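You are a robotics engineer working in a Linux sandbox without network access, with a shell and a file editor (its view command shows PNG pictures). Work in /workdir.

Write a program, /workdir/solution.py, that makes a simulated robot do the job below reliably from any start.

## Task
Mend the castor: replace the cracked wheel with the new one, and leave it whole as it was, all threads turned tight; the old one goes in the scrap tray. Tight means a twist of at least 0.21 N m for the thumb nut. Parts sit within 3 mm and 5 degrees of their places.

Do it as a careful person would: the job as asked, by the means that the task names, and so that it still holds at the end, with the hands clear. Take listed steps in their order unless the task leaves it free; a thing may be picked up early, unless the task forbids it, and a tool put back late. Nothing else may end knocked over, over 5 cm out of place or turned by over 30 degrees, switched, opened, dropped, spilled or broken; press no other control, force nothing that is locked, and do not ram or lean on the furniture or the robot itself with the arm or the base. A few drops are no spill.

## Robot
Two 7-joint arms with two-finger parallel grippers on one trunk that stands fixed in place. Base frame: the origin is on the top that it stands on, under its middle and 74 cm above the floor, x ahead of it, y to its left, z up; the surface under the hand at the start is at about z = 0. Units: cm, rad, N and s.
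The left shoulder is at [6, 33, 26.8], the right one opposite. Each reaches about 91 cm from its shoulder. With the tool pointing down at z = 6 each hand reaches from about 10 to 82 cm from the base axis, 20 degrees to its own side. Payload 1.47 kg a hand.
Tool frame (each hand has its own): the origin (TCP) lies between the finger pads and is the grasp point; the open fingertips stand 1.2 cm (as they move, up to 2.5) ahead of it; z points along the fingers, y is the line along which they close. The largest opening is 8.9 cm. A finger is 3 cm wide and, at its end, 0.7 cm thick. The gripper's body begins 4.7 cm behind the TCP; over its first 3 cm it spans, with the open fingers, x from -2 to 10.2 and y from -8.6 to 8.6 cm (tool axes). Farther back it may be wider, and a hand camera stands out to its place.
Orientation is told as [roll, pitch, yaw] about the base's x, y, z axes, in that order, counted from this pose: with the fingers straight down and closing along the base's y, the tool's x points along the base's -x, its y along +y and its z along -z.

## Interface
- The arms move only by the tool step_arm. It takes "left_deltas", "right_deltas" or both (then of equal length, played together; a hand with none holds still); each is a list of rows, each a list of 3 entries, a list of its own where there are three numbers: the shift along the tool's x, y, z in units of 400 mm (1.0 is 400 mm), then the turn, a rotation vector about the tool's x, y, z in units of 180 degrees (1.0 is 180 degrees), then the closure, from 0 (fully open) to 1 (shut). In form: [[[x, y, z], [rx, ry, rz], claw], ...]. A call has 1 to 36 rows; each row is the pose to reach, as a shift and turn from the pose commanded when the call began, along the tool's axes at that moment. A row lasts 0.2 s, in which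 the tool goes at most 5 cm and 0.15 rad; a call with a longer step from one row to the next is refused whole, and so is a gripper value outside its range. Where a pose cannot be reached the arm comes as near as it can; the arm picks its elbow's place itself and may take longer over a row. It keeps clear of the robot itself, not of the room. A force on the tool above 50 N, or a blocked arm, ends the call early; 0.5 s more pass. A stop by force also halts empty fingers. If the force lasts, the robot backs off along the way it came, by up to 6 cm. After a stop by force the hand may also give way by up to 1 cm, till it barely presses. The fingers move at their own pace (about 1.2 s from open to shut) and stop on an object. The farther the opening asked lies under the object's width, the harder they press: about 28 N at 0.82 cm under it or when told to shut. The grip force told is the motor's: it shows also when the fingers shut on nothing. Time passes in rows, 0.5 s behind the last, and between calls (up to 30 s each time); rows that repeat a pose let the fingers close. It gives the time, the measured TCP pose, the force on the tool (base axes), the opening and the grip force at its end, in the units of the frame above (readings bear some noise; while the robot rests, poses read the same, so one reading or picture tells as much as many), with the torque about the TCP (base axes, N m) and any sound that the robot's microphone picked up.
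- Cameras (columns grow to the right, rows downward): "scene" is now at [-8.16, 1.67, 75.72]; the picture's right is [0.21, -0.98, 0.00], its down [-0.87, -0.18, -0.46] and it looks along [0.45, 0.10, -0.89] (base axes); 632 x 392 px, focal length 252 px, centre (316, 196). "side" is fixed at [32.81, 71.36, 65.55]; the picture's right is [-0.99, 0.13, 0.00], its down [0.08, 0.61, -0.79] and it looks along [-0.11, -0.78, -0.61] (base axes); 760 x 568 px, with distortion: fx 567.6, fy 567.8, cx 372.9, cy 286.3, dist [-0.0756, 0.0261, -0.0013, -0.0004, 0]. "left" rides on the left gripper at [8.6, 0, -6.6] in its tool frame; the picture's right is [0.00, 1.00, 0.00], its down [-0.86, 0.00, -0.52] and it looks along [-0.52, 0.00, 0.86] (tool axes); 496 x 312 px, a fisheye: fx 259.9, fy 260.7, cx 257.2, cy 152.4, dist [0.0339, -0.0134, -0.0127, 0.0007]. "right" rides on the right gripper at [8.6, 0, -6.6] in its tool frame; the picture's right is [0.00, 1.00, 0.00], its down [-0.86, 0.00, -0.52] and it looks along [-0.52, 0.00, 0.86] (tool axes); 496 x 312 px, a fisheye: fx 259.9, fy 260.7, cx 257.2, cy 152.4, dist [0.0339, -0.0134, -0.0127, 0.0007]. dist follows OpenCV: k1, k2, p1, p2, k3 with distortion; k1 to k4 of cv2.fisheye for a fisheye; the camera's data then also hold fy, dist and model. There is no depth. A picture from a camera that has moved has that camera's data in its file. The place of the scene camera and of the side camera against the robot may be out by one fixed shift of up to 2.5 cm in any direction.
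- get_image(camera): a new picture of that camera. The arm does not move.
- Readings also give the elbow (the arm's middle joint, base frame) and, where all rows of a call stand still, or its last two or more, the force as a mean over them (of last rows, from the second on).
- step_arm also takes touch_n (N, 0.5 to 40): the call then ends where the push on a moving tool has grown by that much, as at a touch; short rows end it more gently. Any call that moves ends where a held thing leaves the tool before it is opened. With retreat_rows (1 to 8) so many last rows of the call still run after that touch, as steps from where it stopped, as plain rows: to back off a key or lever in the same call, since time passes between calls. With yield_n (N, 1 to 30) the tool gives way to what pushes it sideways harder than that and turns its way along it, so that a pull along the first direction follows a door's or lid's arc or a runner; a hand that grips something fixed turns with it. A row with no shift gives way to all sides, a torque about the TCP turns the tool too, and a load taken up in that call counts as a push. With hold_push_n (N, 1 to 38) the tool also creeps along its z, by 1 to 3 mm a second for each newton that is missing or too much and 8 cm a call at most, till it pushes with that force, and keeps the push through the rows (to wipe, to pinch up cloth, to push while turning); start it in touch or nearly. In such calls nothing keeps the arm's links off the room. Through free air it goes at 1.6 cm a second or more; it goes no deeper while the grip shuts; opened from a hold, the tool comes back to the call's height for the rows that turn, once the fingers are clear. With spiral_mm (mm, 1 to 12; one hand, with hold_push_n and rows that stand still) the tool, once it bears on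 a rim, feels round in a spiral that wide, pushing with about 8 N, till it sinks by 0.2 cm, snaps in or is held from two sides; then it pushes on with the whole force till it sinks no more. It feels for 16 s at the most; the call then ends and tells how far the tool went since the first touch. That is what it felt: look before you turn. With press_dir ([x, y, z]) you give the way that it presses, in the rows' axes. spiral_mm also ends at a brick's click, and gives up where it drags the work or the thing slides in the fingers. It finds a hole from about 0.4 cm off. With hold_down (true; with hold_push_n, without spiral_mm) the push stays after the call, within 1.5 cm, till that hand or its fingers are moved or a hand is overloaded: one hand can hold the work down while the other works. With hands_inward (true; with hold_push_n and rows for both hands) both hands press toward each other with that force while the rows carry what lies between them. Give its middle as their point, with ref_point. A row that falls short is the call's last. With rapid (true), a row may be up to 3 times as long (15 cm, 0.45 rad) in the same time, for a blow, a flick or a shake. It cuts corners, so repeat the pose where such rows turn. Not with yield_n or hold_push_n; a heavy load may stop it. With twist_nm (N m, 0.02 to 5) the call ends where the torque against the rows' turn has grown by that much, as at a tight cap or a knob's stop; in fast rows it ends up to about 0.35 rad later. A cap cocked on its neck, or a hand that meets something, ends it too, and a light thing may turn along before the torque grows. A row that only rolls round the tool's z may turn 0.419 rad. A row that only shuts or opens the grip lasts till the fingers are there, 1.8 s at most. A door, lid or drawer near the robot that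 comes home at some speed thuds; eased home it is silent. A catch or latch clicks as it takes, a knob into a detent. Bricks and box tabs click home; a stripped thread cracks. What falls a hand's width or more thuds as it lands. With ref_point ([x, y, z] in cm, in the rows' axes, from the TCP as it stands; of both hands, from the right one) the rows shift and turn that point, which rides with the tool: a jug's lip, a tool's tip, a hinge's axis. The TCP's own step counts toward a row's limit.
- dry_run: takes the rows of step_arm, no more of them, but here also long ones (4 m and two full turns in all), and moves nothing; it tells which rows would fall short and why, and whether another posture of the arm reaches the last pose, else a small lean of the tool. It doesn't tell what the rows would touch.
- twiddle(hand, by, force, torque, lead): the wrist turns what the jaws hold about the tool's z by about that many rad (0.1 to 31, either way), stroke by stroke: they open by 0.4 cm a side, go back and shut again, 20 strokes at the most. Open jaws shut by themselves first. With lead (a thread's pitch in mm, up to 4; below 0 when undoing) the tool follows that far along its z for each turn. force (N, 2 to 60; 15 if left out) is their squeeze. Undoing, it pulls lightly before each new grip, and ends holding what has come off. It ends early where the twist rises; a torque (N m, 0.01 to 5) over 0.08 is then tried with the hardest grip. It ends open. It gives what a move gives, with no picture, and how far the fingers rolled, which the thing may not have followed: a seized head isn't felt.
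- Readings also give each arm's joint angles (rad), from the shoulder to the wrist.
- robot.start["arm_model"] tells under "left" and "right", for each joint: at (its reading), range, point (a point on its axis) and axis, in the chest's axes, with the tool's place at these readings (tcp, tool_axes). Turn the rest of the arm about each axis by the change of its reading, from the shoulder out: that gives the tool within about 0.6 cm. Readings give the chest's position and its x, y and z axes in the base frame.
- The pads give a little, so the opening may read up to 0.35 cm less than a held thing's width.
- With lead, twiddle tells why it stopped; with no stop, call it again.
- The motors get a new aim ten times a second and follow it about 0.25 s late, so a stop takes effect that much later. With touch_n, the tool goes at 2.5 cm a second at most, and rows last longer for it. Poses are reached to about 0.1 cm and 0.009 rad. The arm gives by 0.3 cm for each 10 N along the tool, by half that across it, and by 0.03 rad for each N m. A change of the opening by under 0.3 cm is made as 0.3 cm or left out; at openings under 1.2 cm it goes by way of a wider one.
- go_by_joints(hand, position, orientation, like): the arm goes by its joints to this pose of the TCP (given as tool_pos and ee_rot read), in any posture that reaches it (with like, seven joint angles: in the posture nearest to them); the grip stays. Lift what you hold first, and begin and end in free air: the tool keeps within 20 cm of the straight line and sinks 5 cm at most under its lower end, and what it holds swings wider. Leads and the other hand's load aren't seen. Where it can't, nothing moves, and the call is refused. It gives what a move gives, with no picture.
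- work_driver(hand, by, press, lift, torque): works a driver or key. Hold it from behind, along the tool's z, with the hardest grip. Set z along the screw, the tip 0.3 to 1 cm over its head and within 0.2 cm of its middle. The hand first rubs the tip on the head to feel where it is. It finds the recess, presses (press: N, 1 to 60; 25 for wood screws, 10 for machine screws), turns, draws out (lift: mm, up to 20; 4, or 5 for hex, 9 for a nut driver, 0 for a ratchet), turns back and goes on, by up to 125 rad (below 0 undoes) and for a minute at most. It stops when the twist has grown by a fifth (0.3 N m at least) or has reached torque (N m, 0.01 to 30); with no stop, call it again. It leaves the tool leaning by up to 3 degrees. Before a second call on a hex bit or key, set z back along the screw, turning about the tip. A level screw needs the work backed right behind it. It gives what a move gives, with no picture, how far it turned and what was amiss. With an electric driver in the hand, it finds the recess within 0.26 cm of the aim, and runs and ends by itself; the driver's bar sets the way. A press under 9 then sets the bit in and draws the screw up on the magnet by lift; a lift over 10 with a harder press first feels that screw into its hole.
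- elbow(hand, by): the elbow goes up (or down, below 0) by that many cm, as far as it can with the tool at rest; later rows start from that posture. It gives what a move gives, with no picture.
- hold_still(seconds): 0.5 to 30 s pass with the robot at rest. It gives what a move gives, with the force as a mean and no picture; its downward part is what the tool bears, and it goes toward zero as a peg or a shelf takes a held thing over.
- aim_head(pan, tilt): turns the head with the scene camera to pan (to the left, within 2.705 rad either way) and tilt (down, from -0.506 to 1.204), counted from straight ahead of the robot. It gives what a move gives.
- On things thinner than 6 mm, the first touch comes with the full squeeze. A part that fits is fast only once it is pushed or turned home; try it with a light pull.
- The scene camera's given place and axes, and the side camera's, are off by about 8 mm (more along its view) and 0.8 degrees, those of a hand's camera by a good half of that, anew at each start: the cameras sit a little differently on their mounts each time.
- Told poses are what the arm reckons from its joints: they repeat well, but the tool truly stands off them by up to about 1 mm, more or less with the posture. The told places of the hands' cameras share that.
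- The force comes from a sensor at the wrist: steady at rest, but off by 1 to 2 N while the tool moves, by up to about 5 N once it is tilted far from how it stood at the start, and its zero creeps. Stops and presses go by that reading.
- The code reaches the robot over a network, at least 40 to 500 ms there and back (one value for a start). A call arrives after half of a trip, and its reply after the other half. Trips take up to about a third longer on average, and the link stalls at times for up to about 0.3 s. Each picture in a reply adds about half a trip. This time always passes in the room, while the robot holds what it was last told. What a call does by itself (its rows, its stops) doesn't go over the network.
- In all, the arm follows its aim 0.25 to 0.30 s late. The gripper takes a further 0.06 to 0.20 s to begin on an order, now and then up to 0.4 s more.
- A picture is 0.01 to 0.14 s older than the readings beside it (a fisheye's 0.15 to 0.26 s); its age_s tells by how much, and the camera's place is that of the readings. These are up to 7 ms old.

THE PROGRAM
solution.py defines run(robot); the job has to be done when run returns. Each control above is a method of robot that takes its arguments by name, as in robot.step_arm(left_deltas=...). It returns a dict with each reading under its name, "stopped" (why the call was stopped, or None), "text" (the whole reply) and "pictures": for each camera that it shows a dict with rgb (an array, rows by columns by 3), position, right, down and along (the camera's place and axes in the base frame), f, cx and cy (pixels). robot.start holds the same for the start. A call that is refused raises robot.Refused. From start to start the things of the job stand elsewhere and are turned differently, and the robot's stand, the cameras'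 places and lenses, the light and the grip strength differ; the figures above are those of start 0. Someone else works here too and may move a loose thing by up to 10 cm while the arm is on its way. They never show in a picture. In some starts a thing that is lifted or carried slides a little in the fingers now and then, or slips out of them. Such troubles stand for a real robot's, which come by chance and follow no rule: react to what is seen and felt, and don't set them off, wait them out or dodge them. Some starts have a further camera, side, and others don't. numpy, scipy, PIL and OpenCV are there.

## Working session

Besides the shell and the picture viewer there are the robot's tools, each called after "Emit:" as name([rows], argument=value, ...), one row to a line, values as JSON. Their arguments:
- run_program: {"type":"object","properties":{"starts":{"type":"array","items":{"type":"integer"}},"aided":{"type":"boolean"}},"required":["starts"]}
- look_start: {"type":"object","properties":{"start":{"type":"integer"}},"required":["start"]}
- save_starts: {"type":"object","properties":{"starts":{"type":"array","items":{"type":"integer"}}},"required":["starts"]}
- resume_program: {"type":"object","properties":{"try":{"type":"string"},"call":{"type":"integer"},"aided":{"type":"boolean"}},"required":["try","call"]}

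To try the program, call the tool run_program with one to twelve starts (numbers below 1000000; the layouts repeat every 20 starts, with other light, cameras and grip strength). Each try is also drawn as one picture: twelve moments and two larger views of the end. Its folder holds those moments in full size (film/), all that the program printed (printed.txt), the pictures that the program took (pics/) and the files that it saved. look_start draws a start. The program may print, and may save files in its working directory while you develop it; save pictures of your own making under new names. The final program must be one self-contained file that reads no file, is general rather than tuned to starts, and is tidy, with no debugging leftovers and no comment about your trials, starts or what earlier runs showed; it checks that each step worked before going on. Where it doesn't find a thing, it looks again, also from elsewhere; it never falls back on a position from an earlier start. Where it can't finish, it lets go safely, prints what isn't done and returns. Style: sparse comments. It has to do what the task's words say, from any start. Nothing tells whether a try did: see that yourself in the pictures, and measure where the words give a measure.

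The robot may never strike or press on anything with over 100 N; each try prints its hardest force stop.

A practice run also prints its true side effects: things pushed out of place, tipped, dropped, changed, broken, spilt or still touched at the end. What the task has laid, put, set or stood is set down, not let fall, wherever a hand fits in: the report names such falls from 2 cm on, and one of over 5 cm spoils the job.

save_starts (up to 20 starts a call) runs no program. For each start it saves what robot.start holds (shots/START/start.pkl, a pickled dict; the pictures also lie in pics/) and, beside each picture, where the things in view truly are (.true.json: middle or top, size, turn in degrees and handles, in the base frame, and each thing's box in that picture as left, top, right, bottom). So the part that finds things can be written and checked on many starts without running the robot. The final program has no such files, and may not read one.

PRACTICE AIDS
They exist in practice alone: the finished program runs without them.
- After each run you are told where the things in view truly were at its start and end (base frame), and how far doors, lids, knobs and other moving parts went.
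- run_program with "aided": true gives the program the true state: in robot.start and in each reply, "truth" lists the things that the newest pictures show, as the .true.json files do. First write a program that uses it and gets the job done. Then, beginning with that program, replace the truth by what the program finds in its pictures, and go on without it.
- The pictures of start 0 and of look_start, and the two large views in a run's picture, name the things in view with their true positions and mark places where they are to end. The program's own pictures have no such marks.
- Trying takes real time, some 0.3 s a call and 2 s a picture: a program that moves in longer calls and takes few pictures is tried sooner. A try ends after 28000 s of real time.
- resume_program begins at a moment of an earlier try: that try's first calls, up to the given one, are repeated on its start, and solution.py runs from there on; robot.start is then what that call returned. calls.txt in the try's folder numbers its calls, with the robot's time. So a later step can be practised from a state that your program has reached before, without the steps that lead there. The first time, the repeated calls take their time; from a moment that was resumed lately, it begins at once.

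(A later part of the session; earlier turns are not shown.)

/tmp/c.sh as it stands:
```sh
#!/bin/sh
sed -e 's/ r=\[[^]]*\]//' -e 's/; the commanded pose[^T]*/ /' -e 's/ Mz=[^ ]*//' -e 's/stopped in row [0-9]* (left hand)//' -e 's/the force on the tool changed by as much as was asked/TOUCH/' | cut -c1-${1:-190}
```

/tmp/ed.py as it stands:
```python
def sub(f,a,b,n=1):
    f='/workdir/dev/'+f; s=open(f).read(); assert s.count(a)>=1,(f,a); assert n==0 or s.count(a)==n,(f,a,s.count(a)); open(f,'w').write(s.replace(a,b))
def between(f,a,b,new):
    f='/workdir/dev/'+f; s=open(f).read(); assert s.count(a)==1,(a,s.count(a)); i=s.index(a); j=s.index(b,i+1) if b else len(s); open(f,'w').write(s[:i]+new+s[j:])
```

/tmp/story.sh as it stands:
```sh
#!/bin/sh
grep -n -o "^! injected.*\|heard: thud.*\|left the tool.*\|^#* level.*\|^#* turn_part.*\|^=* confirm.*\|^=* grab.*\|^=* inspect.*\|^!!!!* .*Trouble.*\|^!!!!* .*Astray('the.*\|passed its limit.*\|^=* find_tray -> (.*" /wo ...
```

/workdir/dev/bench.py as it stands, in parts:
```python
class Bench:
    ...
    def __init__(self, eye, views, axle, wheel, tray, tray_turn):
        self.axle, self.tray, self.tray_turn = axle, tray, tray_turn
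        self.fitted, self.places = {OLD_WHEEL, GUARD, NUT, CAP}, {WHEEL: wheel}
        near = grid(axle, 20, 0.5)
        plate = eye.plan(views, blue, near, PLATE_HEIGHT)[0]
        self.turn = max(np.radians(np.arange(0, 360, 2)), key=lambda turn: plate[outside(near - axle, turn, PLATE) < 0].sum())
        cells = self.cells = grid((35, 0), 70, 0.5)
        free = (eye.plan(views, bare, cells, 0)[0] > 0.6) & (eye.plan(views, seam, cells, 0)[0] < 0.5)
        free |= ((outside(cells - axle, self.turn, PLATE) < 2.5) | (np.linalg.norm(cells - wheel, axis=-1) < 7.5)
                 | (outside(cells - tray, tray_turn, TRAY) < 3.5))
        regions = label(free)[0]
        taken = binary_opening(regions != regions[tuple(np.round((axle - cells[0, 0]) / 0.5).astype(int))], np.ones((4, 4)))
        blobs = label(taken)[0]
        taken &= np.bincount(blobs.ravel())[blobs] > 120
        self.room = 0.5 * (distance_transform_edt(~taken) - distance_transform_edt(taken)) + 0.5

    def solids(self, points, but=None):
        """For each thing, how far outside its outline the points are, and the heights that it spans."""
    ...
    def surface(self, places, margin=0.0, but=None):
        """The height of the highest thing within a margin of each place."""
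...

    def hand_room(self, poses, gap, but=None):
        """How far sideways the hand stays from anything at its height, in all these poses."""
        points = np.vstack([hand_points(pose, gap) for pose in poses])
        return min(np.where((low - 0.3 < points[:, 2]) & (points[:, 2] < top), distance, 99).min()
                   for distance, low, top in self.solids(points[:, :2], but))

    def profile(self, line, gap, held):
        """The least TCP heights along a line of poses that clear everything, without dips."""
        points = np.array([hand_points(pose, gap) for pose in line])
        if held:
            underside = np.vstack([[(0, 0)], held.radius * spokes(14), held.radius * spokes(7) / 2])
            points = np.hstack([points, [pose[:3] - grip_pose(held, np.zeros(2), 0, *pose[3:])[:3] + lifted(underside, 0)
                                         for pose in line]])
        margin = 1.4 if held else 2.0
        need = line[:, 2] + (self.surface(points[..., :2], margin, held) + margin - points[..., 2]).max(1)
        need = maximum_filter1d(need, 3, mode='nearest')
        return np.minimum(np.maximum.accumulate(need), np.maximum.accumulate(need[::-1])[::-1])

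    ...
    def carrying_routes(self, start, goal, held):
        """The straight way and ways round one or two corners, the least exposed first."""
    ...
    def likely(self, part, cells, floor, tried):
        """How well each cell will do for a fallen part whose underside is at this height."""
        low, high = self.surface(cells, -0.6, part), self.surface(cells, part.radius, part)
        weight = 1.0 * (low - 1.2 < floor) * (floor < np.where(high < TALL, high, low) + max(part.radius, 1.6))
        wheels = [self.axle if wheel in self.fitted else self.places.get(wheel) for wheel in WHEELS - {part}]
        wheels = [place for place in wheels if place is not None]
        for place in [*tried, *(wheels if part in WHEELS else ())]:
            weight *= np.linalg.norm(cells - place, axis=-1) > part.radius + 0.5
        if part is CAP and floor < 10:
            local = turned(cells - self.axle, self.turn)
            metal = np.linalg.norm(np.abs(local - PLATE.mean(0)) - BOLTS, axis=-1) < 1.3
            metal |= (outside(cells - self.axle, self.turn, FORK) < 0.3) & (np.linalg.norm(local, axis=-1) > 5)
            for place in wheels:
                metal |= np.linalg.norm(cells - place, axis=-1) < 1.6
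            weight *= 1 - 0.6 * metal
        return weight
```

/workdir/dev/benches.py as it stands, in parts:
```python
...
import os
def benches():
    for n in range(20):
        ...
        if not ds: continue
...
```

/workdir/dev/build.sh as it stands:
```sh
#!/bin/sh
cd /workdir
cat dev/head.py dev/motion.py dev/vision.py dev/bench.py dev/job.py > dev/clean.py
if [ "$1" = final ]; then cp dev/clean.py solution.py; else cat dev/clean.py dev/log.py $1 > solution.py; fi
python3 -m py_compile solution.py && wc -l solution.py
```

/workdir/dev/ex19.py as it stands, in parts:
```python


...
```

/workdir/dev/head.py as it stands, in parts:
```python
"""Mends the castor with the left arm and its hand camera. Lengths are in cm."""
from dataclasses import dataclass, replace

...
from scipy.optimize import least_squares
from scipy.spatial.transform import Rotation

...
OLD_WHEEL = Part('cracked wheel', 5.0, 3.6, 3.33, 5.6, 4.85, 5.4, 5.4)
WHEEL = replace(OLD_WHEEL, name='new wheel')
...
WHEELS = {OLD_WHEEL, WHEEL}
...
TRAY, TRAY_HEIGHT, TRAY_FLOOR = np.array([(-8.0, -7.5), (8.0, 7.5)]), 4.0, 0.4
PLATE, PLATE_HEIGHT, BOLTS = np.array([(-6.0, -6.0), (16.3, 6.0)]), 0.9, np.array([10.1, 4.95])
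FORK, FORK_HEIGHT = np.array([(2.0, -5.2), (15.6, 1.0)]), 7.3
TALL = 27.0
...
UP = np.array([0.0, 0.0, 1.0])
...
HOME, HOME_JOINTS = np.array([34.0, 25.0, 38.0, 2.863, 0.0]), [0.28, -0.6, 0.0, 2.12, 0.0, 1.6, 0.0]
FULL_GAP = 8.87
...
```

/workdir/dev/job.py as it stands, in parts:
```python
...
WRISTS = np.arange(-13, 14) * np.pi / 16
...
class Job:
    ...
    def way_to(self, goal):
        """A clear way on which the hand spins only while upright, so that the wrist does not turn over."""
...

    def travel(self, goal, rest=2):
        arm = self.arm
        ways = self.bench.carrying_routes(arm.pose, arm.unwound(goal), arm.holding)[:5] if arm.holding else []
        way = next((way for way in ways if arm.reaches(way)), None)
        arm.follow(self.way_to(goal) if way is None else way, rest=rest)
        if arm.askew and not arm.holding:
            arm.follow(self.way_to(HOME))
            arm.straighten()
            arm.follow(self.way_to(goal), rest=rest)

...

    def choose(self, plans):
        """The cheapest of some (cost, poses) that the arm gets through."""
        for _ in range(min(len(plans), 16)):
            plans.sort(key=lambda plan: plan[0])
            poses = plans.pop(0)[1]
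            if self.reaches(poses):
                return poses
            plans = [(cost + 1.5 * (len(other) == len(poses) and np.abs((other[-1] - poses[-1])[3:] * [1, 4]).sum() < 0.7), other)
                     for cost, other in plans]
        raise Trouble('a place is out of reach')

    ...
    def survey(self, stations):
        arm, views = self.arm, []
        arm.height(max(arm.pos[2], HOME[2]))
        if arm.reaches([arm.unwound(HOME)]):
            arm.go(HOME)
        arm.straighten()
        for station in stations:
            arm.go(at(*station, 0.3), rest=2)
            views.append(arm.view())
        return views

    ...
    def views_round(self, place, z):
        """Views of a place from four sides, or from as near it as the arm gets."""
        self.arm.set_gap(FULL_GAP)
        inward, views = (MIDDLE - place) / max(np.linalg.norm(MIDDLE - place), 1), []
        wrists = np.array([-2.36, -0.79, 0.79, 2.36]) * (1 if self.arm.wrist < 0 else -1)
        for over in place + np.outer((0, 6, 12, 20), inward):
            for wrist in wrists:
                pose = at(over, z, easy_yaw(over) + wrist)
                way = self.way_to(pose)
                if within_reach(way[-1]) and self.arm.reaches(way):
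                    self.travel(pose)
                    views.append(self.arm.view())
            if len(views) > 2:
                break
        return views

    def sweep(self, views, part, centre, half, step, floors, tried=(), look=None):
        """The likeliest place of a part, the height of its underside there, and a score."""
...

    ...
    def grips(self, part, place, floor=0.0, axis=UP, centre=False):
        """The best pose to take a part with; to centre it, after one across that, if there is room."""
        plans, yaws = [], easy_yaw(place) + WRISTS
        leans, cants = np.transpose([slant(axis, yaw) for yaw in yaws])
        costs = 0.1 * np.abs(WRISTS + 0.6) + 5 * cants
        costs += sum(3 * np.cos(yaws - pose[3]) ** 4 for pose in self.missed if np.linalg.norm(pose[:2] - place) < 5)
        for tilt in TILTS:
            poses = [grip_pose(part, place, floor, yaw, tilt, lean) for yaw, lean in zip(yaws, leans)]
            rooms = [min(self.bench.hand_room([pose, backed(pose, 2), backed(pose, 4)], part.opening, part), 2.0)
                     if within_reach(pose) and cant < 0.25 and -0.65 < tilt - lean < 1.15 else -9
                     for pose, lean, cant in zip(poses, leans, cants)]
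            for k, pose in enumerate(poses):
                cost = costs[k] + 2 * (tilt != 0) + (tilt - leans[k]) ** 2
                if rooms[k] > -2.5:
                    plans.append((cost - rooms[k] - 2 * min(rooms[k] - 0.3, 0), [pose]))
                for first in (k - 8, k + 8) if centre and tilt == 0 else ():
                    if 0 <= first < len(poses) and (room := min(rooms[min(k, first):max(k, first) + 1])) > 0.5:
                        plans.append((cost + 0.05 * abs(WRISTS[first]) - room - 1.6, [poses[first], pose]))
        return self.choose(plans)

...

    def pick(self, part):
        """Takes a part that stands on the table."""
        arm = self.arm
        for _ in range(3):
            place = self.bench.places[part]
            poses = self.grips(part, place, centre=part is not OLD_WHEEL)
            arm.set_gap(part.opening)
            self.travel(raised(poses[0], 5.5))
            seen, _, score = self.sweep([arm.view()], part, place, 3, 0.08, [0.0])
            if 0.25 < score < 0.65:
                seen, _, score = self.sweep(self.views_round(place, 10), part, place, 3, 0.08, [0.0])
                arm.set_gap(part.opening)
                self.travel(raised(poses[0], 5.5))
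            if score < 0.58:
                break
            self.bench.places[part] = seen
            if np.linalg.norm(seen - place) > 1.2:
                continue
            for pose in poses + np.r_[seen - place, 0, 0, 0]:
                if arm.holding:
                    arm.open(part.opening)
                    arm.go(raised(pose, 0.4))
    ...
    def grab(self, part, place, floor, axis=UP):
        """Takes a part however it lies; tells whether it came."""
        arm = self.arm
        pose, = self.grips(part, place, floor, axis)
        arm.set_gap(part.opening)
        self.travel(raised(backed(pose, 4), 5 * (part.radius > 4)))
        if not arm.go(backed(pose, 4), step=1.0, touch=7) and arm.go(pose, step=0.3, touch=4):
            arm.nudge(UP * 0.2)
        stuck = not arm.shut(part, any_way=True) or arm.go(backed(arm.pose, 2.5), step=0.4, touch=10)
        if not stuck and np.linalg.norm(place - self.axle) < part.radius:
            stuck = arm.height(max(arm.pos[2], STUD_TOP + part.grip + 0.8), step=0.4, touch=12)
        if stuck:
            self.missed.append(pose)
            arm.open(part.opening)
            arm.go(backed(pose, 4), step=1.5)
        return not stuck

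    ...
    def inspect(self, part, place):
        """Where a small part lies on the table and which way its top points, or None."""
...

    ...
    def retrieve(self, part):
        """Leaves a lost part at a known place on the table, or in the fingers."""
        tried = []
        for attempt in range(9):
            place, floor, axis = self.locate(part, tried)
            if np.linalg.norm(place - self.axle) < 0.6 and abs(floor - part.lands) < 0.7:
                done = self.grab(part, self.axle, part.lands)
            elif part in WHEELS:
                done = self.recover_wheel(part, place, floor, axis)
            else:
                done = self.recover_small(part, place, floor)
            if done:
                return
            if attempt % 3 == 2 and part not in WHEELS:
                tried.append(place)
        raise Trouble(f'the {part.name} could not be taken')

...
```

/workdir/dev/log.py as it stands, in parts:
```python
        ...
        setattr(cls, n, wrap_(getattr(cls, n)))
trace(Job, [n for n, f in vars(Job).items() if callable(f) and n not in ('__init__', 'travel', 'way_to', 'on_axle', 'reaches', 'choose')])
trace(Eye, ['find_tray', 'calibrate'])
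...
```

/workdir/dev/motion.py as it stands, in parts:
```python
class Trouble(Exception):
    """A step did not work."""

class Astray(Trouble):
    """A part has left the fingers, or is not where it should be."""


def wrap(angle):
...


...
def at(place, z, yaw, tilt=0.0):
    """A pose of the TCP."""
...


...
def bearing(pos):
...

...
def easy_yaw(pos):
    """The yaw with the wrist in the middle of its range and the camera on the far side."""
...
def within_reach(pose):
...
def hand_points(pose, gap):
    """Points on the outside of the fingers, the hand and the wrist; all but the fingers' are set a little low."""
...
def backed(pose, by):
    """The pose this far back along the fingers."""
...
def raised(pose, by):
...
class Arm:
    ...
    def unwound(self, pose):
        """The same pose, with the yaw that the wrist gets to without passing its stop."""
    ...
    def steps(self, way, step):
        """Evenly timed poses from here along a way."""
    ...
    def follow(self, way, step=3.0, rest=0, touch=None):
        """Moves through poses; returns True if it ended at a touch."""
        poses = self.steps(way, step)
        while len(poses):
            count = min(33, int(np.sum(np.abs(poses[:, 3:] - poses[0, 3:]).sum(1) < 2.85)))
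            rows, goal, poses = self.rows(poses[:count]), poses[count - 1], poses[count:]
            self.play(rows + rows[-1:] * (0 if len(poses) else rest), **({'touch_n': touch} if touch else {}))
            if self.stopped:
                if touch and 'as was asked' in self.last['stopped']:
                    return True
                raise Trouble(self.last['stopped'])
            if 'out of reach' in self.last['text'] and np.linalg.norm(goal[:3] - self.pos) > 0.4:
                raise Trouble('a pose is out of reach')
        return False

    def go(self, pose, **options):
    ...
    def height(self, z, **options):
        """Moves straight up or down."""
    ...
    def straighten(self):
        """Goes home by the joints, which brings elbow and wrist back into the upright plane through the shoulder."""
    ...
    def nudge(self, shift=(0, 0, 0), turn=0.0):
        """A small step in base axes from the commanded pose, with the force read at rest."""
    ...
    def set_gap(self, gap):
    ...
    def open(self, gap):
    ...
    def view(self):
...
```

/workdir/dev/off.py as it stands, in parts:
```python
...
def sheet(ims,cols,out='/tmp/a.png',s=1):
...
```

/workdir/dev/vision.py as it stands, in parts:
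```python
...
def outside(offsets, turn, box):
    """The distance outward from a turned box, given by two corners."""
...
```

```bash
cd /workdir && cat > /tmp/e.py <<'E'
exec(open('/tmp/ed.py').read())
sub('head.py','from dataclasses import','from contextlib import suppress\nfrom dataclasses import')
sub('head.py','from scipy.spatial.transform','from scipy.spatial import ConvexHull\nfrom scipy.spatial.transform')
sub('head.py','''class Astray(Trouble):''','''class Cramped(Trouble):
    """The arm fell short of a pose."""


class Astray(Trouble):''')
sub('motion.py',"raise Trouble('a pose is out of reach')","raise Cramped('a pose is out of reach')")
sub('bench.py','''distance_transform_edt(taken)) + 0.5
''','''distance_transform_edt(taken)) + 0.5
        self.walls = ConvexHull(np.vstack([cells[~taken], [(-20, -60), (-20, 60)]])).equations
''')
between('bench.py','    def hand_room(','    def profile(','''    def hand_room(self, poses, gap, but=None, bold=False):
        """How far sideways the hand stays from anything at its height; bold, it counts on tall things leaning away."""
        points, rooms = np.vstack([hand_points(pose, gap) for pose in poses]), []
        for distance, low, top in self.solids(points[:, :2], but):
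            if bold and top == TALL:
                distance = np.maximum(distance, np.minimum(distance + 0.6 * points[:, 2], 0.1 * distance))
            rooms.append(np.where((low - 0.3 < points[:, 2]) & (points[:, 2] < top), distance, 99).min())
        return min(rooms)

    def off_walls(self, poses):
        """Whether the hand stays within the outline of the table that has been seen."""
        points = np.vstack([hand_points(pose, FULL_GAP)[:, :2] for pose in poses])
        return (points @ self.walls[:, :2].T + self.walls[:, 2]).max() < 0

''')
sub('bench.py','''            metal = np.linalg.norm(np.abs(local - PLATE.mean(0)) - BOLTS, axis=-1) < 1.3
            metal |= (outside(cells - self.axle, self.turn, FORK) < 0.3) & (np.linalg.norm(local, axis=-1) > 5)
            for place in wheels:
                metal |= np.linalg.norm(cells - place, axis=-1) < 1.6
            weight *= 1 - 0.6 * metal
''','''            alike = np.linalg.norm(np.abs(local - PLATE.mean(0)) - BOLTS, axis=-1) < 1.3
            alike |= (outside(cells - self.axle, self.turn, FORK) < 0.3) & (np.linalg.norm(local, axis=-1) > 5)
            alike |= (floor > 1.5) & (np.abs(outside(cells - self.tray, self.tray_turn, TRAY) + 0.4) < 1.6)
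            for place in wheels:
                alike |= np.linalg.norm(cells - place, axis=-1) < 1.6
            weight *= 1 - 0.6 * alike
''')
between('job.py','    def travel(','    def choose(','''    def passable(self, way):
        return self.bench.off_walls(way) and self.arm.reaches(way)

    def best_way(self, goal):
        arm = self.arm
        ways = self.bench.carrying_routes(arm.pose, arm.unwound(goal), arm.holding)[:5] if arm.holding else []
        way = next(filter(self.passable, ways), None)
        return self.way_to(goal) if way is None else way

    def go_home(self):
        """Ends with a move by the joints, which undoes a cramped or twisted posture."""
        arm = self.arm
        with suppress(Cramped):
            arm.follow(self.way_to(HOME) if self.bench else [at(arm.pos, max(arm.pos[2], HOME[2]), arm.yaw), arm.unwound(HOME)])
        with suppress(Cramped):
            arm.height(HOME[2])
        arm.straighten()

    def travel(self, goal, rest=2):
        arm = self.arm
        with suppress(Cramped):
            arm.follow(self.best_way(goal), rest=rest)
            if arm.holding or not arm.askew:
                return
        self.go_home()
        arm.follow(self.best_way(goal), rest=rest)

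    def reaches(self, poses):
        return self.passable([*self.way_to(raised(poses[0], 3)), *map(self.arm.unwound, poses)])

''')
sub('job.py','''        arm.height(max(arm.pos[2], HOME[2]))
        if arm.reaches([arm.unwound(HOME)]):
            arm.go(HOME)
        arm.straighten()
''','''        self.go_home()
''')
sub('job.py','if within_reach(way[-1]) and self.arm.reaches(way):','if within_reach(way[-1]) and self.passable(way):')
sub('job.py','''            rooms = [min(self.bench.hand_room([pose, backed(pose, 2), backed(pose, 4)], part.opening, part), 2.0)
                     if within_reach(pose) and cant < 0.25 and -0.65 < tilt - lean < 1.15 else -9
''','''            rooms = [min(self.bench.hand_room([pose, backed(pose, 2.5), backed(pose, 5)], part.opening, part, bold=True), 2.0)
                     if within_reach(pose) and cant < 0.25 and -0.65 < tilt - lean < 1.15 and self.bench.off_walls([pose]) else -9
''')
between('job.py','    def pick(','            if score < 0.58:','''    def approach(self, part, pose, over=0.0):
        """Brings the open fingers near a grip, by feel where the way is not known to be clear; tells whether it worked."""
        arm, near = self.arm, backed(pose, 5.5)
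        arm.set_gap(part.opening)
        self.travel(raised(near, over))
        if arm.pos[2] > near[2] + 0.5 and arm.go(near, step=1.0, rest=2, touch=5):
            self.missed.append(pose)
            arm.height(arm.pos[2] + 3)
            return False
        return True

    def pick(self, part):
        """Takes a part that stands on the table."""
        arm = self.arm
        for _ in range(4):
            place = self.bench.places[part]
            poses = self.grips(part, place, centre=part is not OLD_WHEEL)
            if not self.approach(part, poses[0]):
                continue
            seen, _, score = self.sweep([arm.view()], part, place, 3, 0.08, [0.0])
            if score < 0.65:
                seen, _, score = self.sweep(self.views_round(place, 10), part, place, 3, 0.08, [0.0])
                if score >= 0.58 and not self.approach(part, poses[0]):
                    continue
''')
sub('job.py','''        arm.set_gap(part.opening)
        self.travel(raised(backed(pose, 4), 5 * (part.radius > 4)))
        if not arm.go(backed(pose, 4), step=1.0, touch=7) and arm.go(pose, step=0.3, touch=4):
            arm.nudge(UP * 0.2)
''','''        if not self.approach(part, pose, 4 * (part.radius > 4)):
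            return False
        if arm.go(pose, step=0.3, touch=4):
            arm.nudge(UP * 0.2)
''')
sub('job.py','arm.go(backed(pose, 4), step=1.5)','arm.go(backed(arm.pose, 4), step=1.5, touch=10)')
sub('job.py','if attempt % 3 == 2 and part not in WHEELS:','if attempt % 3 == 2 and part not in WHEELS and not self.inspect(part, place):')
sub('log.py',"'reaches', 'choose')","'reaches', 'choose', 'passable', 'best_way')")
E
python3 /tmp/e.py && dev/build.sh && cat > /tmp/t2.py <<'E'
exec(open('/workdir/dev/benches.py').read())
ims=[]
for n,b,T in benches():
    im=np.dstack([np.clip(b.surface(b.cells)*6+40*(b.surface(b.cells)>0),0,255).astype(np.uint8)]*3)
    d=(b.cells@b.walls[:,:2].T+b.walls[:,2]).max(-1); im[np.abs(d)<0.4]=(0,0,255)
    ims.append(im[::-1,::-1][30:240,:].copy())
    ok=[sum(b.off_walls([at(p,5,easy_yaw(p)+w)]) for w in WRISTS) for p in (b.axle,b.tray,b.places[WHEEL])]
    far=b.cells[d<0][:,0].max()
    print(n,b.axle,ok,'far',far-b.axle[0],'y',b.cells[(d<0)&(np.abs(b.cells[...,0]-40)<.3)][:,1][[0,-1]])
sheet(ims,5)
E
python3 /tmp/t2.py
```

```text
013_start12 18 ERR | 013_start19 18 ERR | 013_start3 18 ERR | 014_start0 18 ok | 014_start3 24 ok | 014_start5 12 ok | 015_start0 43 ok | 015_start1 18 ok | 015_start11 34 ok | 015_start14 13 ok | 015_start15 18 ok | 015_start2 18 ok | 015_start4 32 ok | 015_start5 20 ok | 015_start6 9 ok | 015_start7 18 ok | Traceback (most recent call last):
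  File "/tmp/e.py", line 4, in <module>
    sub('head.py','''class Astray(Trouble):''','''class Cramped(Trouble):
    ~~~^^^^^^^^^^^^^^^^^^^^^^^^^^^^^^^^^^^^^^^^^^^^^^^^^^^^^^^^^^^^^^^^^^
        """The arm fell short of a pose."""
        ^^^^^^^^^^^^^^^^^^^^^^^^^^^^^^^^^^^
    
    
    
    
    class Astray(Trouble):''')
    ^^^^^^^^^^^^^^^^^^^^^^^^^^
  File "<string>", line 2, in sub
AssertionError: ('/workdir/dev/head.py', 'class Astray(Trouble):')
```

View /tmp/a.png

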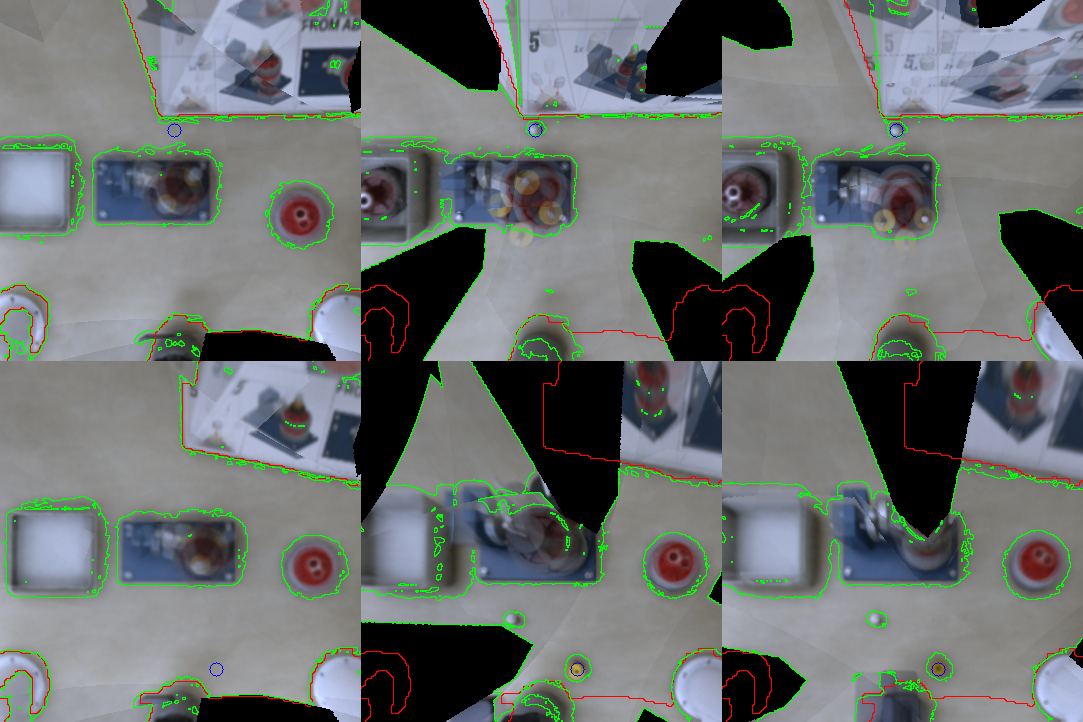

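```bash
cd /workdir && cp dev/old4/*.py dev/ && grep -n "class Astray" dev/{head,motion}.py; sed -i "s/^sub('head.py','''class Astray/sub('motion.py','''class Astray/" /tmp/e.py && python3 /tmp/e.py && dev/build.sh && cat > /tmp/t2.py <<'E'
exec(open('/workdir/dev/benches.py').read())
ims=[]
for n,b,T in benches():
    im=np.dstack([np.clip(b.surface(b.cells)*6+40*(b.surface(b.cells)>0),0,255).astype(np.uint8)]*3)
    d=(b.cells@b.walls[:,:2].T+b.walls[:,2]).max(-1); im[np.abs(d)<0.4]=(0,0,255)
    ims.append(im[::-1,::-1][30:240,:].copy())
    ok=[sum(b.off_walls([at(p,5,easy_yaw(p)+w)]) for w in WRISTS) for p in (b.axle,b.tray,b.places[WHEEL])]
    far=b.cells[d<0][:,0].max()
    print(n,b.axle,np.array(ok),'far',round(far-b.axle[0],1),'y',b.cells[(d<0)&(np.abs(b.cells[...,0]-40)<.3)][:,1][[0,-1]])
sheet(ims,5)
E
python3 /tmp/t2.py
```

```text
dev/motion.py:7:class Astray(Trouble):
1427 solution.py
0 [32.9 -4.9] [27 27 27] far 41.1 y [-63.  55.]
1 [32.9 -4.9] [27 27 27] far 40.6 y [-62.5  55. ]
2 [27.9 -4.9] [27 27 27] far 41.1 y [-63.  55.]
3 [32.9 -4.9] [27 27 27] far 40.6 y [-63.  56.]
4 [32.9 10.1] [27 27 27] far 40.1 y [-49.   69.5]
5 [27.9 -4.9] [27 27 27] far 40.6 y [-63.   55.5]
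6 [32.9  5.1] [27 27 27] far 40.6 y [-54.5  62. ]
7 [27.9  5.1] [27 27 27] far 40.6 y [-53.5  63.5]
8 [32.9 -4.9] [27 27 27] far 40.1 y [-62.  55.]
9 [32.9 -4.9] [27 27 27] far 40.6 y [-63.   55.5]
10 [27.9  5.1] [27 27 27] far 41.1 y [-55.5  63.5]
11 [27.9 -9.9] [27 27 27] far 41.6 y [-68.   51.5]
12 [22.9 -4.9] [27 27 27] far 40.6 y [-63.5  55. ]
13 [32.9 -4.9] [27 27 27] far 40.1 y [-62.5  55.5]
14 [32.9  5.1] [27 27 27] far 41.1 y [-54.5  64. ]
15 [27.9  0.1] [27 27 27] far 40.6 y [-58.5  58.5]
16 [27.9  0.1] [27 27 27] far 41.1 y [-58.  59.]
17 [32.9  0.1] [27 27 27] far 41.6 y [-59.5  59. ]
18 [27.9 -9.9] [27 27 27] far 41.1 y [-69.5  52. ]
```

View /tmp/a.png

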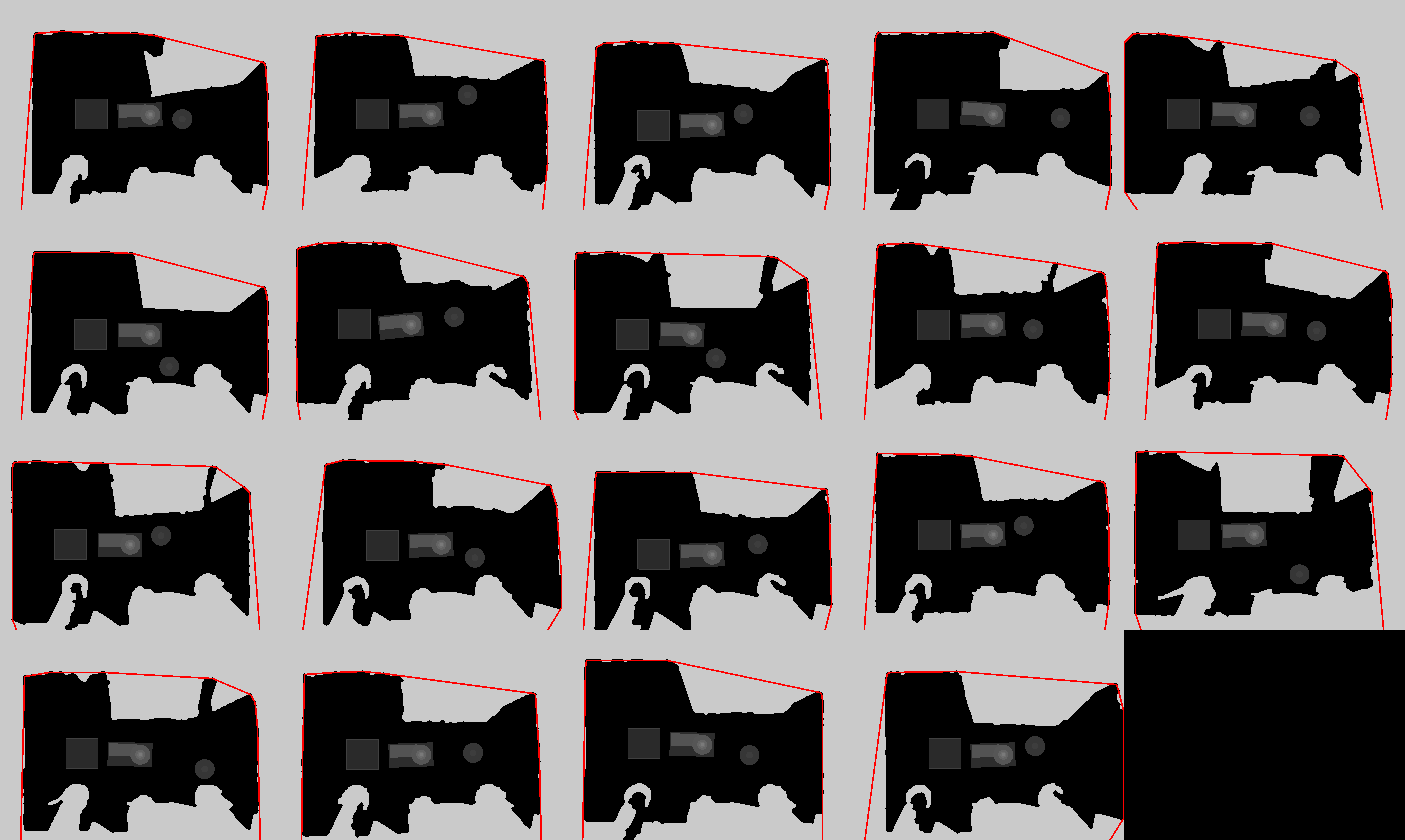

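```bash
cd /workdir && sed -i 's/self.walls\[:, 2\]).max() < 0/self.walls[:, 2]).max() < 1/' dev/bench.py && dev/build.sh dev/ex19.py
```

```text
1451 solution.py
```

Emit:
run_program(starts=[7,9,17,3,12,15], aided=true)

```text
start 7: the program ran to its end; ended at 883 s after 495 calls; force stops 0; side effects: none; picture: runs/032_start7/film.png
truly, at the start (base frame, cm): new wheel middle [16.1, -6.6, 1.8], turned 82.0 degrees; thread guard middle [27.9, 5.1, 9.6], turned -90.0 degrees; thumb nut middle [27.9, 5.1, 10.9], turned -90.0 degrees; axle cap middle [27.9, 5.1, 12.8], turned -90.0 degrees; cracked wheel middle [27.9, 5.1, 7.2], turned -90.0 degrees; castor scrap top [27.9, 35.1, 0.4], turned -90.0 degrees; leaflet middle [51.1, -5.3, 13.3], turned -90.0 degrees; scrap tray middle [27.9, 35.1, 2.0], turned -90.0 degrees
truly, at the end (base frame, cm): new wheel middle [27.9, 5.1, 7.2], turned 49.0 degrees; thread guard middle [27.9, 5.2, 9.6], turned -168.0 degrees; thumb nut middle [27.9, 5.1, 10.9], turned 169.0 degrees; axle cap middle [27.9, 5.1, 12.8], turned -136.0 degrees; cracked wheel middle [28.7, 35.9, 2.2], turned -99.0 degrees; castor scrap top [27.9, 36.4, 0.4], turned -91.0 degrees; leaflet middle [51.1, -5.3, 13.3], turned -90.0 degrees
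The castor is mended.

start 9: the program ran to its end; ended at 567 s after 302 calls; force stops 1, the hardest at 50 N; side effects: castor worn on the floor; castor cap on the floor; castor worn was dropped, not set down; picture: runs/032_start9/film.png
truly, at the start (base frame, cm): new wheel middle [29.8, -26.0, 1.8], turned 66.0 degrees; thread guard middle [32.9, -4.9, 9.6], turned -90.0 degrees; thumb nut middle [32.9, -4.9, 10.9], turned -90.0 degrees; axle cap middle [32.9, -4.9, 12.8], turned -90.0 degrees; cracked wheel middle [32.9, -4.9, 7.2], turned -90.0 degrees; castor scrap top [32.9, 25.1, 0.4], turned -90.0 degrees; scrap tray middle [32.9, 25.1, 2.0], turned -90.0 degrees; leaflet middle [59.3, -23.3, 13.3], turned -101.0 degrees
truly, at the end (base frame, cm): new wheel middle [29.8, -26.0, 1.8], turned 66.0 degrees; thread guard middle [57.9, 17.0, 0.5], turned 155.0 degrees; thumb nut middle [19.1, -16.1, 0.8], turned -41.0 degrees; axle cap middle [-35.8, 42.0, -73.0], turned -41.0 degrees; cracked wheel middle [-55.2, -49.9, -72.2], turned -79.0 degrees; castor scrap top [32.9, 25.1, 0.4], turned -90.0 degrees; scrap tray middle [32.9, 25.1, 2.0], turned -90.0 degrees
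Stopped: the cracked wheel is not to be found. Not done: put the cracked wheel in the tray; fit the new wheel; fit the guard; tighten the nut; press on the cap.

start 17: the program ran to its end; ended at 621 s after 331 calls; force stops 0; side effects: none; picture: runs/032_start17/film.png
truly, at the start (base frame, cm): new wheel middle [27.7, -23.5, 1.8], turned -149.0 degrees; thread guard middle [32.9, 0.1, 9.6], turned -90.0 degrees; thumb nut middle [32.9, 0.1, 10.9], turned -90.0 degrees; axle cap middle [32.9, 0.1, 12.8], turned -90.0 degrees; cracked wheel middle [32.9, 0.1, 7.2], turned -90.0 degrees; castor scrap top [32.9, 30.1, 0.4], turned -90.0 degrees; scrap tray middle [32.9, 30.1, 2.0], turned -90.0 degrees; leaflet middle [58.0, -17.0, 13.3], turned -89.0 degrees
truly, at the end (base frame, cm): 
Stopped: a pose is out of reach. Not done: put the cracked wheel in the tray; fit the new wheel; fit the guard; tighten the nut; press on the cap.

start 3: the program ran to its end; ended at 908 s after 522 calls; force stops 0; side effects: none; picture: runs/032_start3/film.png
truly, at the start (base frame, cm): new wheel middle [31.2, -38.5, 1.8], turned -40.0 degrees; thread guard middle [32.9, -4.9, 9.6], turned -90.0 degrees; thumb nut middle [32.9, -4.9, 10.9], turned -90.0 degrees; axle cap middle [32.9, -4.9, 12.8], turned -90.0 degrees; cracked wheel middle [32.9, -4.9, 7.2], turned -90.0 degrees; castor scrap top [32.9, 25.1, 0.4], turned -90.0 degrees; leaflet middle [55.2, -29.2, 13.3], turned -90.0 degrees; scrap tray middle [32.9, 25.1, 2.0], turned -90.0 degrees
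truly, at the end (base frame, cm): new wheel middle [32.9, -4.8, 7.2], turned -67.0 degrees; thread guard middle [33.0, -4.9, 9.6], turned -94.0 degrees; thumb nut middle [32.9, -4.9, 10.9], turned -96.0 degrees; axle cap middle [32.9, -4.9, 12.8], turned -146.0 degrees; cracked wheel middle [33.3, 24.8, 2.2], turned 84.0 degrees; castor scrap top [32.9, 25.1, 0.4], turned -90.0 degrees; leaflet middle [55.2, -29.2, 13.3], turned -90.0 degrees; scrap tray middle [32.9, 25.1, 2.0], turned -90.0 degrees
The castor is mended.

start 12: the program ran to its end; ended at 825 s after 460 calls; force stops 0; side effects: none; picture: runs/032_start12/film.png
truly, at the start (base frame, cm): new wheel middle [28.1, -27.6, 1.8], turned 8.0 degrees; thread guard middle [22.9, -4.9, 9.6], turned -90.0 degrees; thumb nut middle [22.9, -4.9, 10.9], turned -90.0 degrees; axle cap middle [22.9, -4.9, 12.8], turned -90.0 degrees; cracked wheel middle [22.9, -4.9, 7.2], turned -90.0 degrees; castor scrap top [22.9, 25.1, 0.4], turned -90.0 degrees; leaflet middle [52.2, -21.2, 13.3], turned -94.0 degrees; scrap tray middle [22.9, 25.1, 2.0], turned -90.0 degrees
truly, at the end (base frame, cm): new wheel middle [22.9, -4.9, 7.2], turned 77.0 degrees; thread guard middle [22.9, -5.0, 9.6], turned 123.0 degrees; thumb nut middle [22.9, -4.9, 10.9], turned -9.0 degrees; axle cap middle [22.9, -4.9, 12.8], turned -92.0 degrees; cracked wheel middle [22.7, 24.8, 2.2], turned -112.0 degrees; castor scrap top [22.9, 25.1, 0.4], turned -90.0 degrees; leaflet middle [52.2, -21.2, 13.3], turned -94.0 degrees; scrap tray middle [22.9, 25.1, 2.0], turned -90.0 degrees
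The castor is mended.

start 15: the program ran to its end; ended at 789 s after 464 calls; force stops 0; side effects: none; picture: runs/032_start15/film.png
truly, at the start (base frame, cm): new wheel middle [20.7, -32.1, 1.8], turned 143.0 degrees; thread guard middle [27.9, 0.1, 9.6], turned -90.0 degrees; thumb nut middle [27.9, 0.1, 10.9], turned -90.0 degrees; axle cap middle [27.9, 0.1, 12.8], turned -90.0 degrees; cracked wheel middle [27.9, 0.1, 7.2], turned -90.0 degrees; castor scrap top [27.9, 30.1, 0.4], turned -90.0 degrees; leaflet middle [55.7, -6.0, 13.3], turned -88.0 degrees; scrap tray middle [27.9, 30.1, 2.0], turned -90.0 degrees
truly, at the end (base frame, cm): new wheel middle [27.9, 0.1, 7.2], turned 144.0 degrees; thread guard middle [27.9, 0.1, 9.6], turned -111.0 degrees; thumb nut middle [27.9, 0.1, 10.9], turned -21.0 degrees; axle cap middle [27.9, 0.1, 12.8], turned -79.0 degrees; cracked wheel middle [28.1, 30.0, 2.2], turned -114.0 degrees; castor scrap top [28.0, 30.1, 0.4], turned -90.0 degrees; leaflet middle [55.7, -6.0, 13.3], turned -88.0 degrees; scrap tray middle [28.0, 30.1, 2.0], turned -90.0 degrees
The castor is mended.
```

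```bash
cd /workdir && for s in 9 17; do echo "== $s"; /tmp/story.sh 032_start$s 150; done; grep -v "pic " runs/032_start17/log.txt | tail -22 | /tmp/c.sh 300; grep -B6 -A3 "passed its limit" runs/032_start9/log.txt | /tmp/c.sh 260
```

```text
== 9
202:! injected guard [ 4.1  4.3 13.8]
241:confirm -> ([47.3  -8.36],-0.30,[0. 0. 1.])
261:inspect -> ([47.3  -8.34],[0. 0. 1.])
291:find_tray -> (view)
308:heard: thud, thud, thud T:axle cap[-34.8, 38.9, -70.0]t117y-92.0 T:cracked wheel[13.9, 7.3, -0.2]t159y-158.0
309:! injected cracked wheel [-6.3  2.9 13.8]
346:confirm -> ([12.78  6.39],-2.54,[ 0.24  0.26 -0.93])
359:heard: thud, thud, thud, thud | stops so far: 1, the hardest at 50 N | stopped in row 1 (left hand): the force on the tool passed its limit at 50 
362:grab -> False
462:!!!!! locate Trouble('the cracked wheel is not to be found')
463:!!!! retrieve Trouble('the cracked wheel is not to be found')
464:!!! take Trouble('the cracked wheel is not to be found')
== 17
200:! injected guard [6.4 8.4 8.7]
239:confirm -> ([45.78  8.57],0.00,[0. 0. 1.])
259:inspect -> ([45.8   8.56],[0. 0. 1.])
288:find_tray -> (view)
299:left the tool 
300:!!!!! lift_off Astray('the cracked wheel left the fingers')
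301:!!!! take_off Astray('the cracked wheel left the fingers')
302:!!! take Astray('the cracked wheel left the fingers')
338:confirm -> ([32.93  0.13],5.47,[-0.03  0.03  1.  ])
352:grab -> True
356:heard: thud
357:! injected cracked wheel [-7.2 -0.  13.1]
428:confirm -> ([10.88 16.54],-0.08,[ 0.02 -0.04 -1.  ])
440:left the tool 
442:!!!!!! grab Astray('the cracked wheel left the fingers')
443:!!!!! recover_wheel Astray('the cracked wheel left the fingers')
444:!!!! retrieve Astray('the cracked wheel left the fingers')
445:!!! take Astray('the cracked wheel left the fingers')
481:confirm -> ([ 9.71 18.63],-0.13,[ 0.04 -0.03 -1.  ])
513:left the tool 
  [318] t=586 n=22 p=[30.34, 24.01, 35.99] F=[-0.3, 0.0, -0.6] gap=8.89 j7=-0.147 j3=2.808 j5=-0.232 ez=50.81  
  [319] t=588 n=4 p=[34.01, 25.06, 38.07] F=[-0.2, -0.2, 0.2] gap=8.89 j7=0.265 j3=2.787 j5=-0.218 ez=52.79  
  [320] t=589 n=1 p=[33.97, 25.01, 37.9] F=[-0.5, -0.1, 0.1] gap=8.89 j7=0.264 j3=2.787 j5=-0.22 ez=52.7  
  [321] t=594 n=0 p=[34.02, 25.07, 38.02] F=[0.3, -0.2, 0.3] gap=8.89 j7=-0.007 j3=0.005 j5=0.003 ez=53.81 {'hand': 'left', 'position': [34.0, 25.0, 38.0], 'orientation': [0.0, 0.0, 2.863], 'like': [0.28, -0.6, 0.0, 2.12, 0.0, 1.6, 0.0]} 
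  [322] t=599 n=22 p=[27.12, 23.05, 29.98] F=[-0.2, -0.1, 0.1] gap=8.89 j7=-2.309 j3=-0.482 j5=-0.119 ez=51.4  
  [323] t=602 n=11 p=[10.57, 18.2, 10.34] F=[-0.6, -0.4, -0.1] gap=8.89 j7=-2.955 j3=-0.595 j5=0.253 ez=56.21  
  [324] t=605 n=6 p=[10.47, 18.11, 6.38] F=[-0.7, -0.3, 0.2] gap=8.89 j7=-3.063 j3=-0.564 j5=0.333 ez=55.3 {'touch_n': 5} 
======= approach -> True
  [325] t=607 n=19 p=[9.47, 18.78, 5.53] F=[-0.7, 0.2, 0.7] gap=8.89 j7=-3.061 j3=-0.464 j5=0.34 ez=55.29 {'touch_n': 4} : TOUCH 
  [326] t=609 n=3 p=[9.47, 18.74, 5.76] F=[-0.6, -0.3, -0.1] gap=8.89 j7=-3.054 j3=-0.466 j5=0.337 ez=55.4  
  [327] t=612 n=1 p=[9.6, 19.09, 6.26] F=[-0.6, -0.2, -0.5] gap=0.0 j7=-3.039 j3=-0.466 j5=0.316 ez=55.41  : the held thing left the tool 
  [328] t=614 n=1 p=[9.6, 19.09, 6.29] F=[-0.7, -0.2, -0.1] gap=8.89 j7=-3.04 j3=-0.466 j5=0.316 ez=55.39  
  [329] t=616 n=22 p=[10.01, 18.79, 6.63] F=[-0.4, 0.0, 0.5] gap=8.89 j7=-2.841 j3=-0.693 j5=0.515 ez=56.38 {'touch_n': 10} left hand out of reach, approached as far as the arm can: row 7 (row 7: the arm would meet the robot's body; short by 0.1 cm and 0.07 rad)
!!!!!! grab Cramped('a pose is out of reach')
!!!!! recover_wheel Cramped('a pose is out of reach')
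!!!! retrieve Cramped('a pose is out of reach')
!!! take Cramped('a pose is out of reach')
!! carry Cramped('a pose is out of reach')
! scrap Cramped('a pose is out of reach')
# clear_away
  [330] t=618 n=1 p=[10.0, 18.8, 6.58] F=[-0.4, 0.0, 0.5] gap=8.89 j7=-2.845 j3=-0.693 j5=0.517 ez=56.38  
  [331] t=620 n=10 p=[9.95, 18.87, 34.04] F=[-0.3, 0.0, 0.5] gap=8.89 j7=-2.08 j3=-0.457 j5=0.466 ez=49.19  
####### approach cracked wheel [16.88  6.61  1.89  3.19  0.  ] 4
  [222] t=421 n=24 p=[16.12, 6.54, 14.23] F=[-0.2, 0.6, 0.4] gap=8.89 j7=0.094 j3=0.632 j5=0.449 ez=52.68   T:cracked wheel[12.0, 5.7, -0.2]t159y-158.0
  [223] t=423 n=8 p=[16.91, 6.64, 11.46] F=[-0.5, 0.8, 0.6] gap=8.89 j7=0.768 j3=0.834 j5=0.607 ez=52.2  
  [224] t=426 n=7 p=[16.83, 6.59, 7.37] F=[-0.4, 0.3, 0.5] gap=8.89 j7=0.777 j3=0.941 j5=0.637 ez=54.0 {'touch_n': 5}  T:cracked wheel[11.9, 5.6, -0.2]t159y-158.0
======= approach -> True
  [225] t=430 n=19 p=[16.91, 6.57, 1.92] F=[2.7, 0.6, 2.2] gap=8.89 j7=0.895 j3=1.169 j5=0.482 ez=56.0 {'touch_n': 4}  T:cracked wheel[10.0, 3.7, 6.3]t154y-155.0
  [226] t=434 n=1 p=[17.01, 6.34, 2.46] F=[-1.0, 1.2, 3.8] gap=0.0 j7=0.885 j3=1.147 j5=0.504 ez=55.9  heard: thud, thud, thud, thud | stops so far: 1, the hardest at 50 N | : the force on the tool passed its limit at 50 N (the readings are from after the stop
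  [227] t=436 n=1 p=[17.01, 6.32, 2.43] F=[0.1, 0.6, 0.4] gap=8.89 j7=0.887 j3=1.148 j5=0.501 ez=55.9  stops so far: 1, the hardest at 50 N
  [228] t=439 n=3 p=[17.0, 6.3, 6.46] F=[-0.1, 0.6, 0.4] gap=8.89 j7=0.799 j3=0.974 j5=0.614 ez=54.6 {'touch_n': 10} stops so far: 1, the hardest at 50 N
====== grab -> False
```

```bash
cd /workdir && cat > /tmp/e.py <<'E'
exec(open('/tmp/ed.py').read())
between('motion.py','    def unwound(','    def steps(','''    def unwound(self, pose):
        """The same pose, with the yaw that the wrist gets to without passing its stop."""
        turn, swing = wrap(pose[3] - self.yaw), wrap(bearing(pose) - bearing(self.pos))
        if abs(turn) + abs(swing) > 0.3:
            turn = wrap(self.wrist + turn - swing) - self.wrist + swing
        return at(pose, pose[2], self.yaw + turn, pose[4])

''')
E
python3 /tmp/e.py && dev/build.sh
```

```text
1428 solution.py
```

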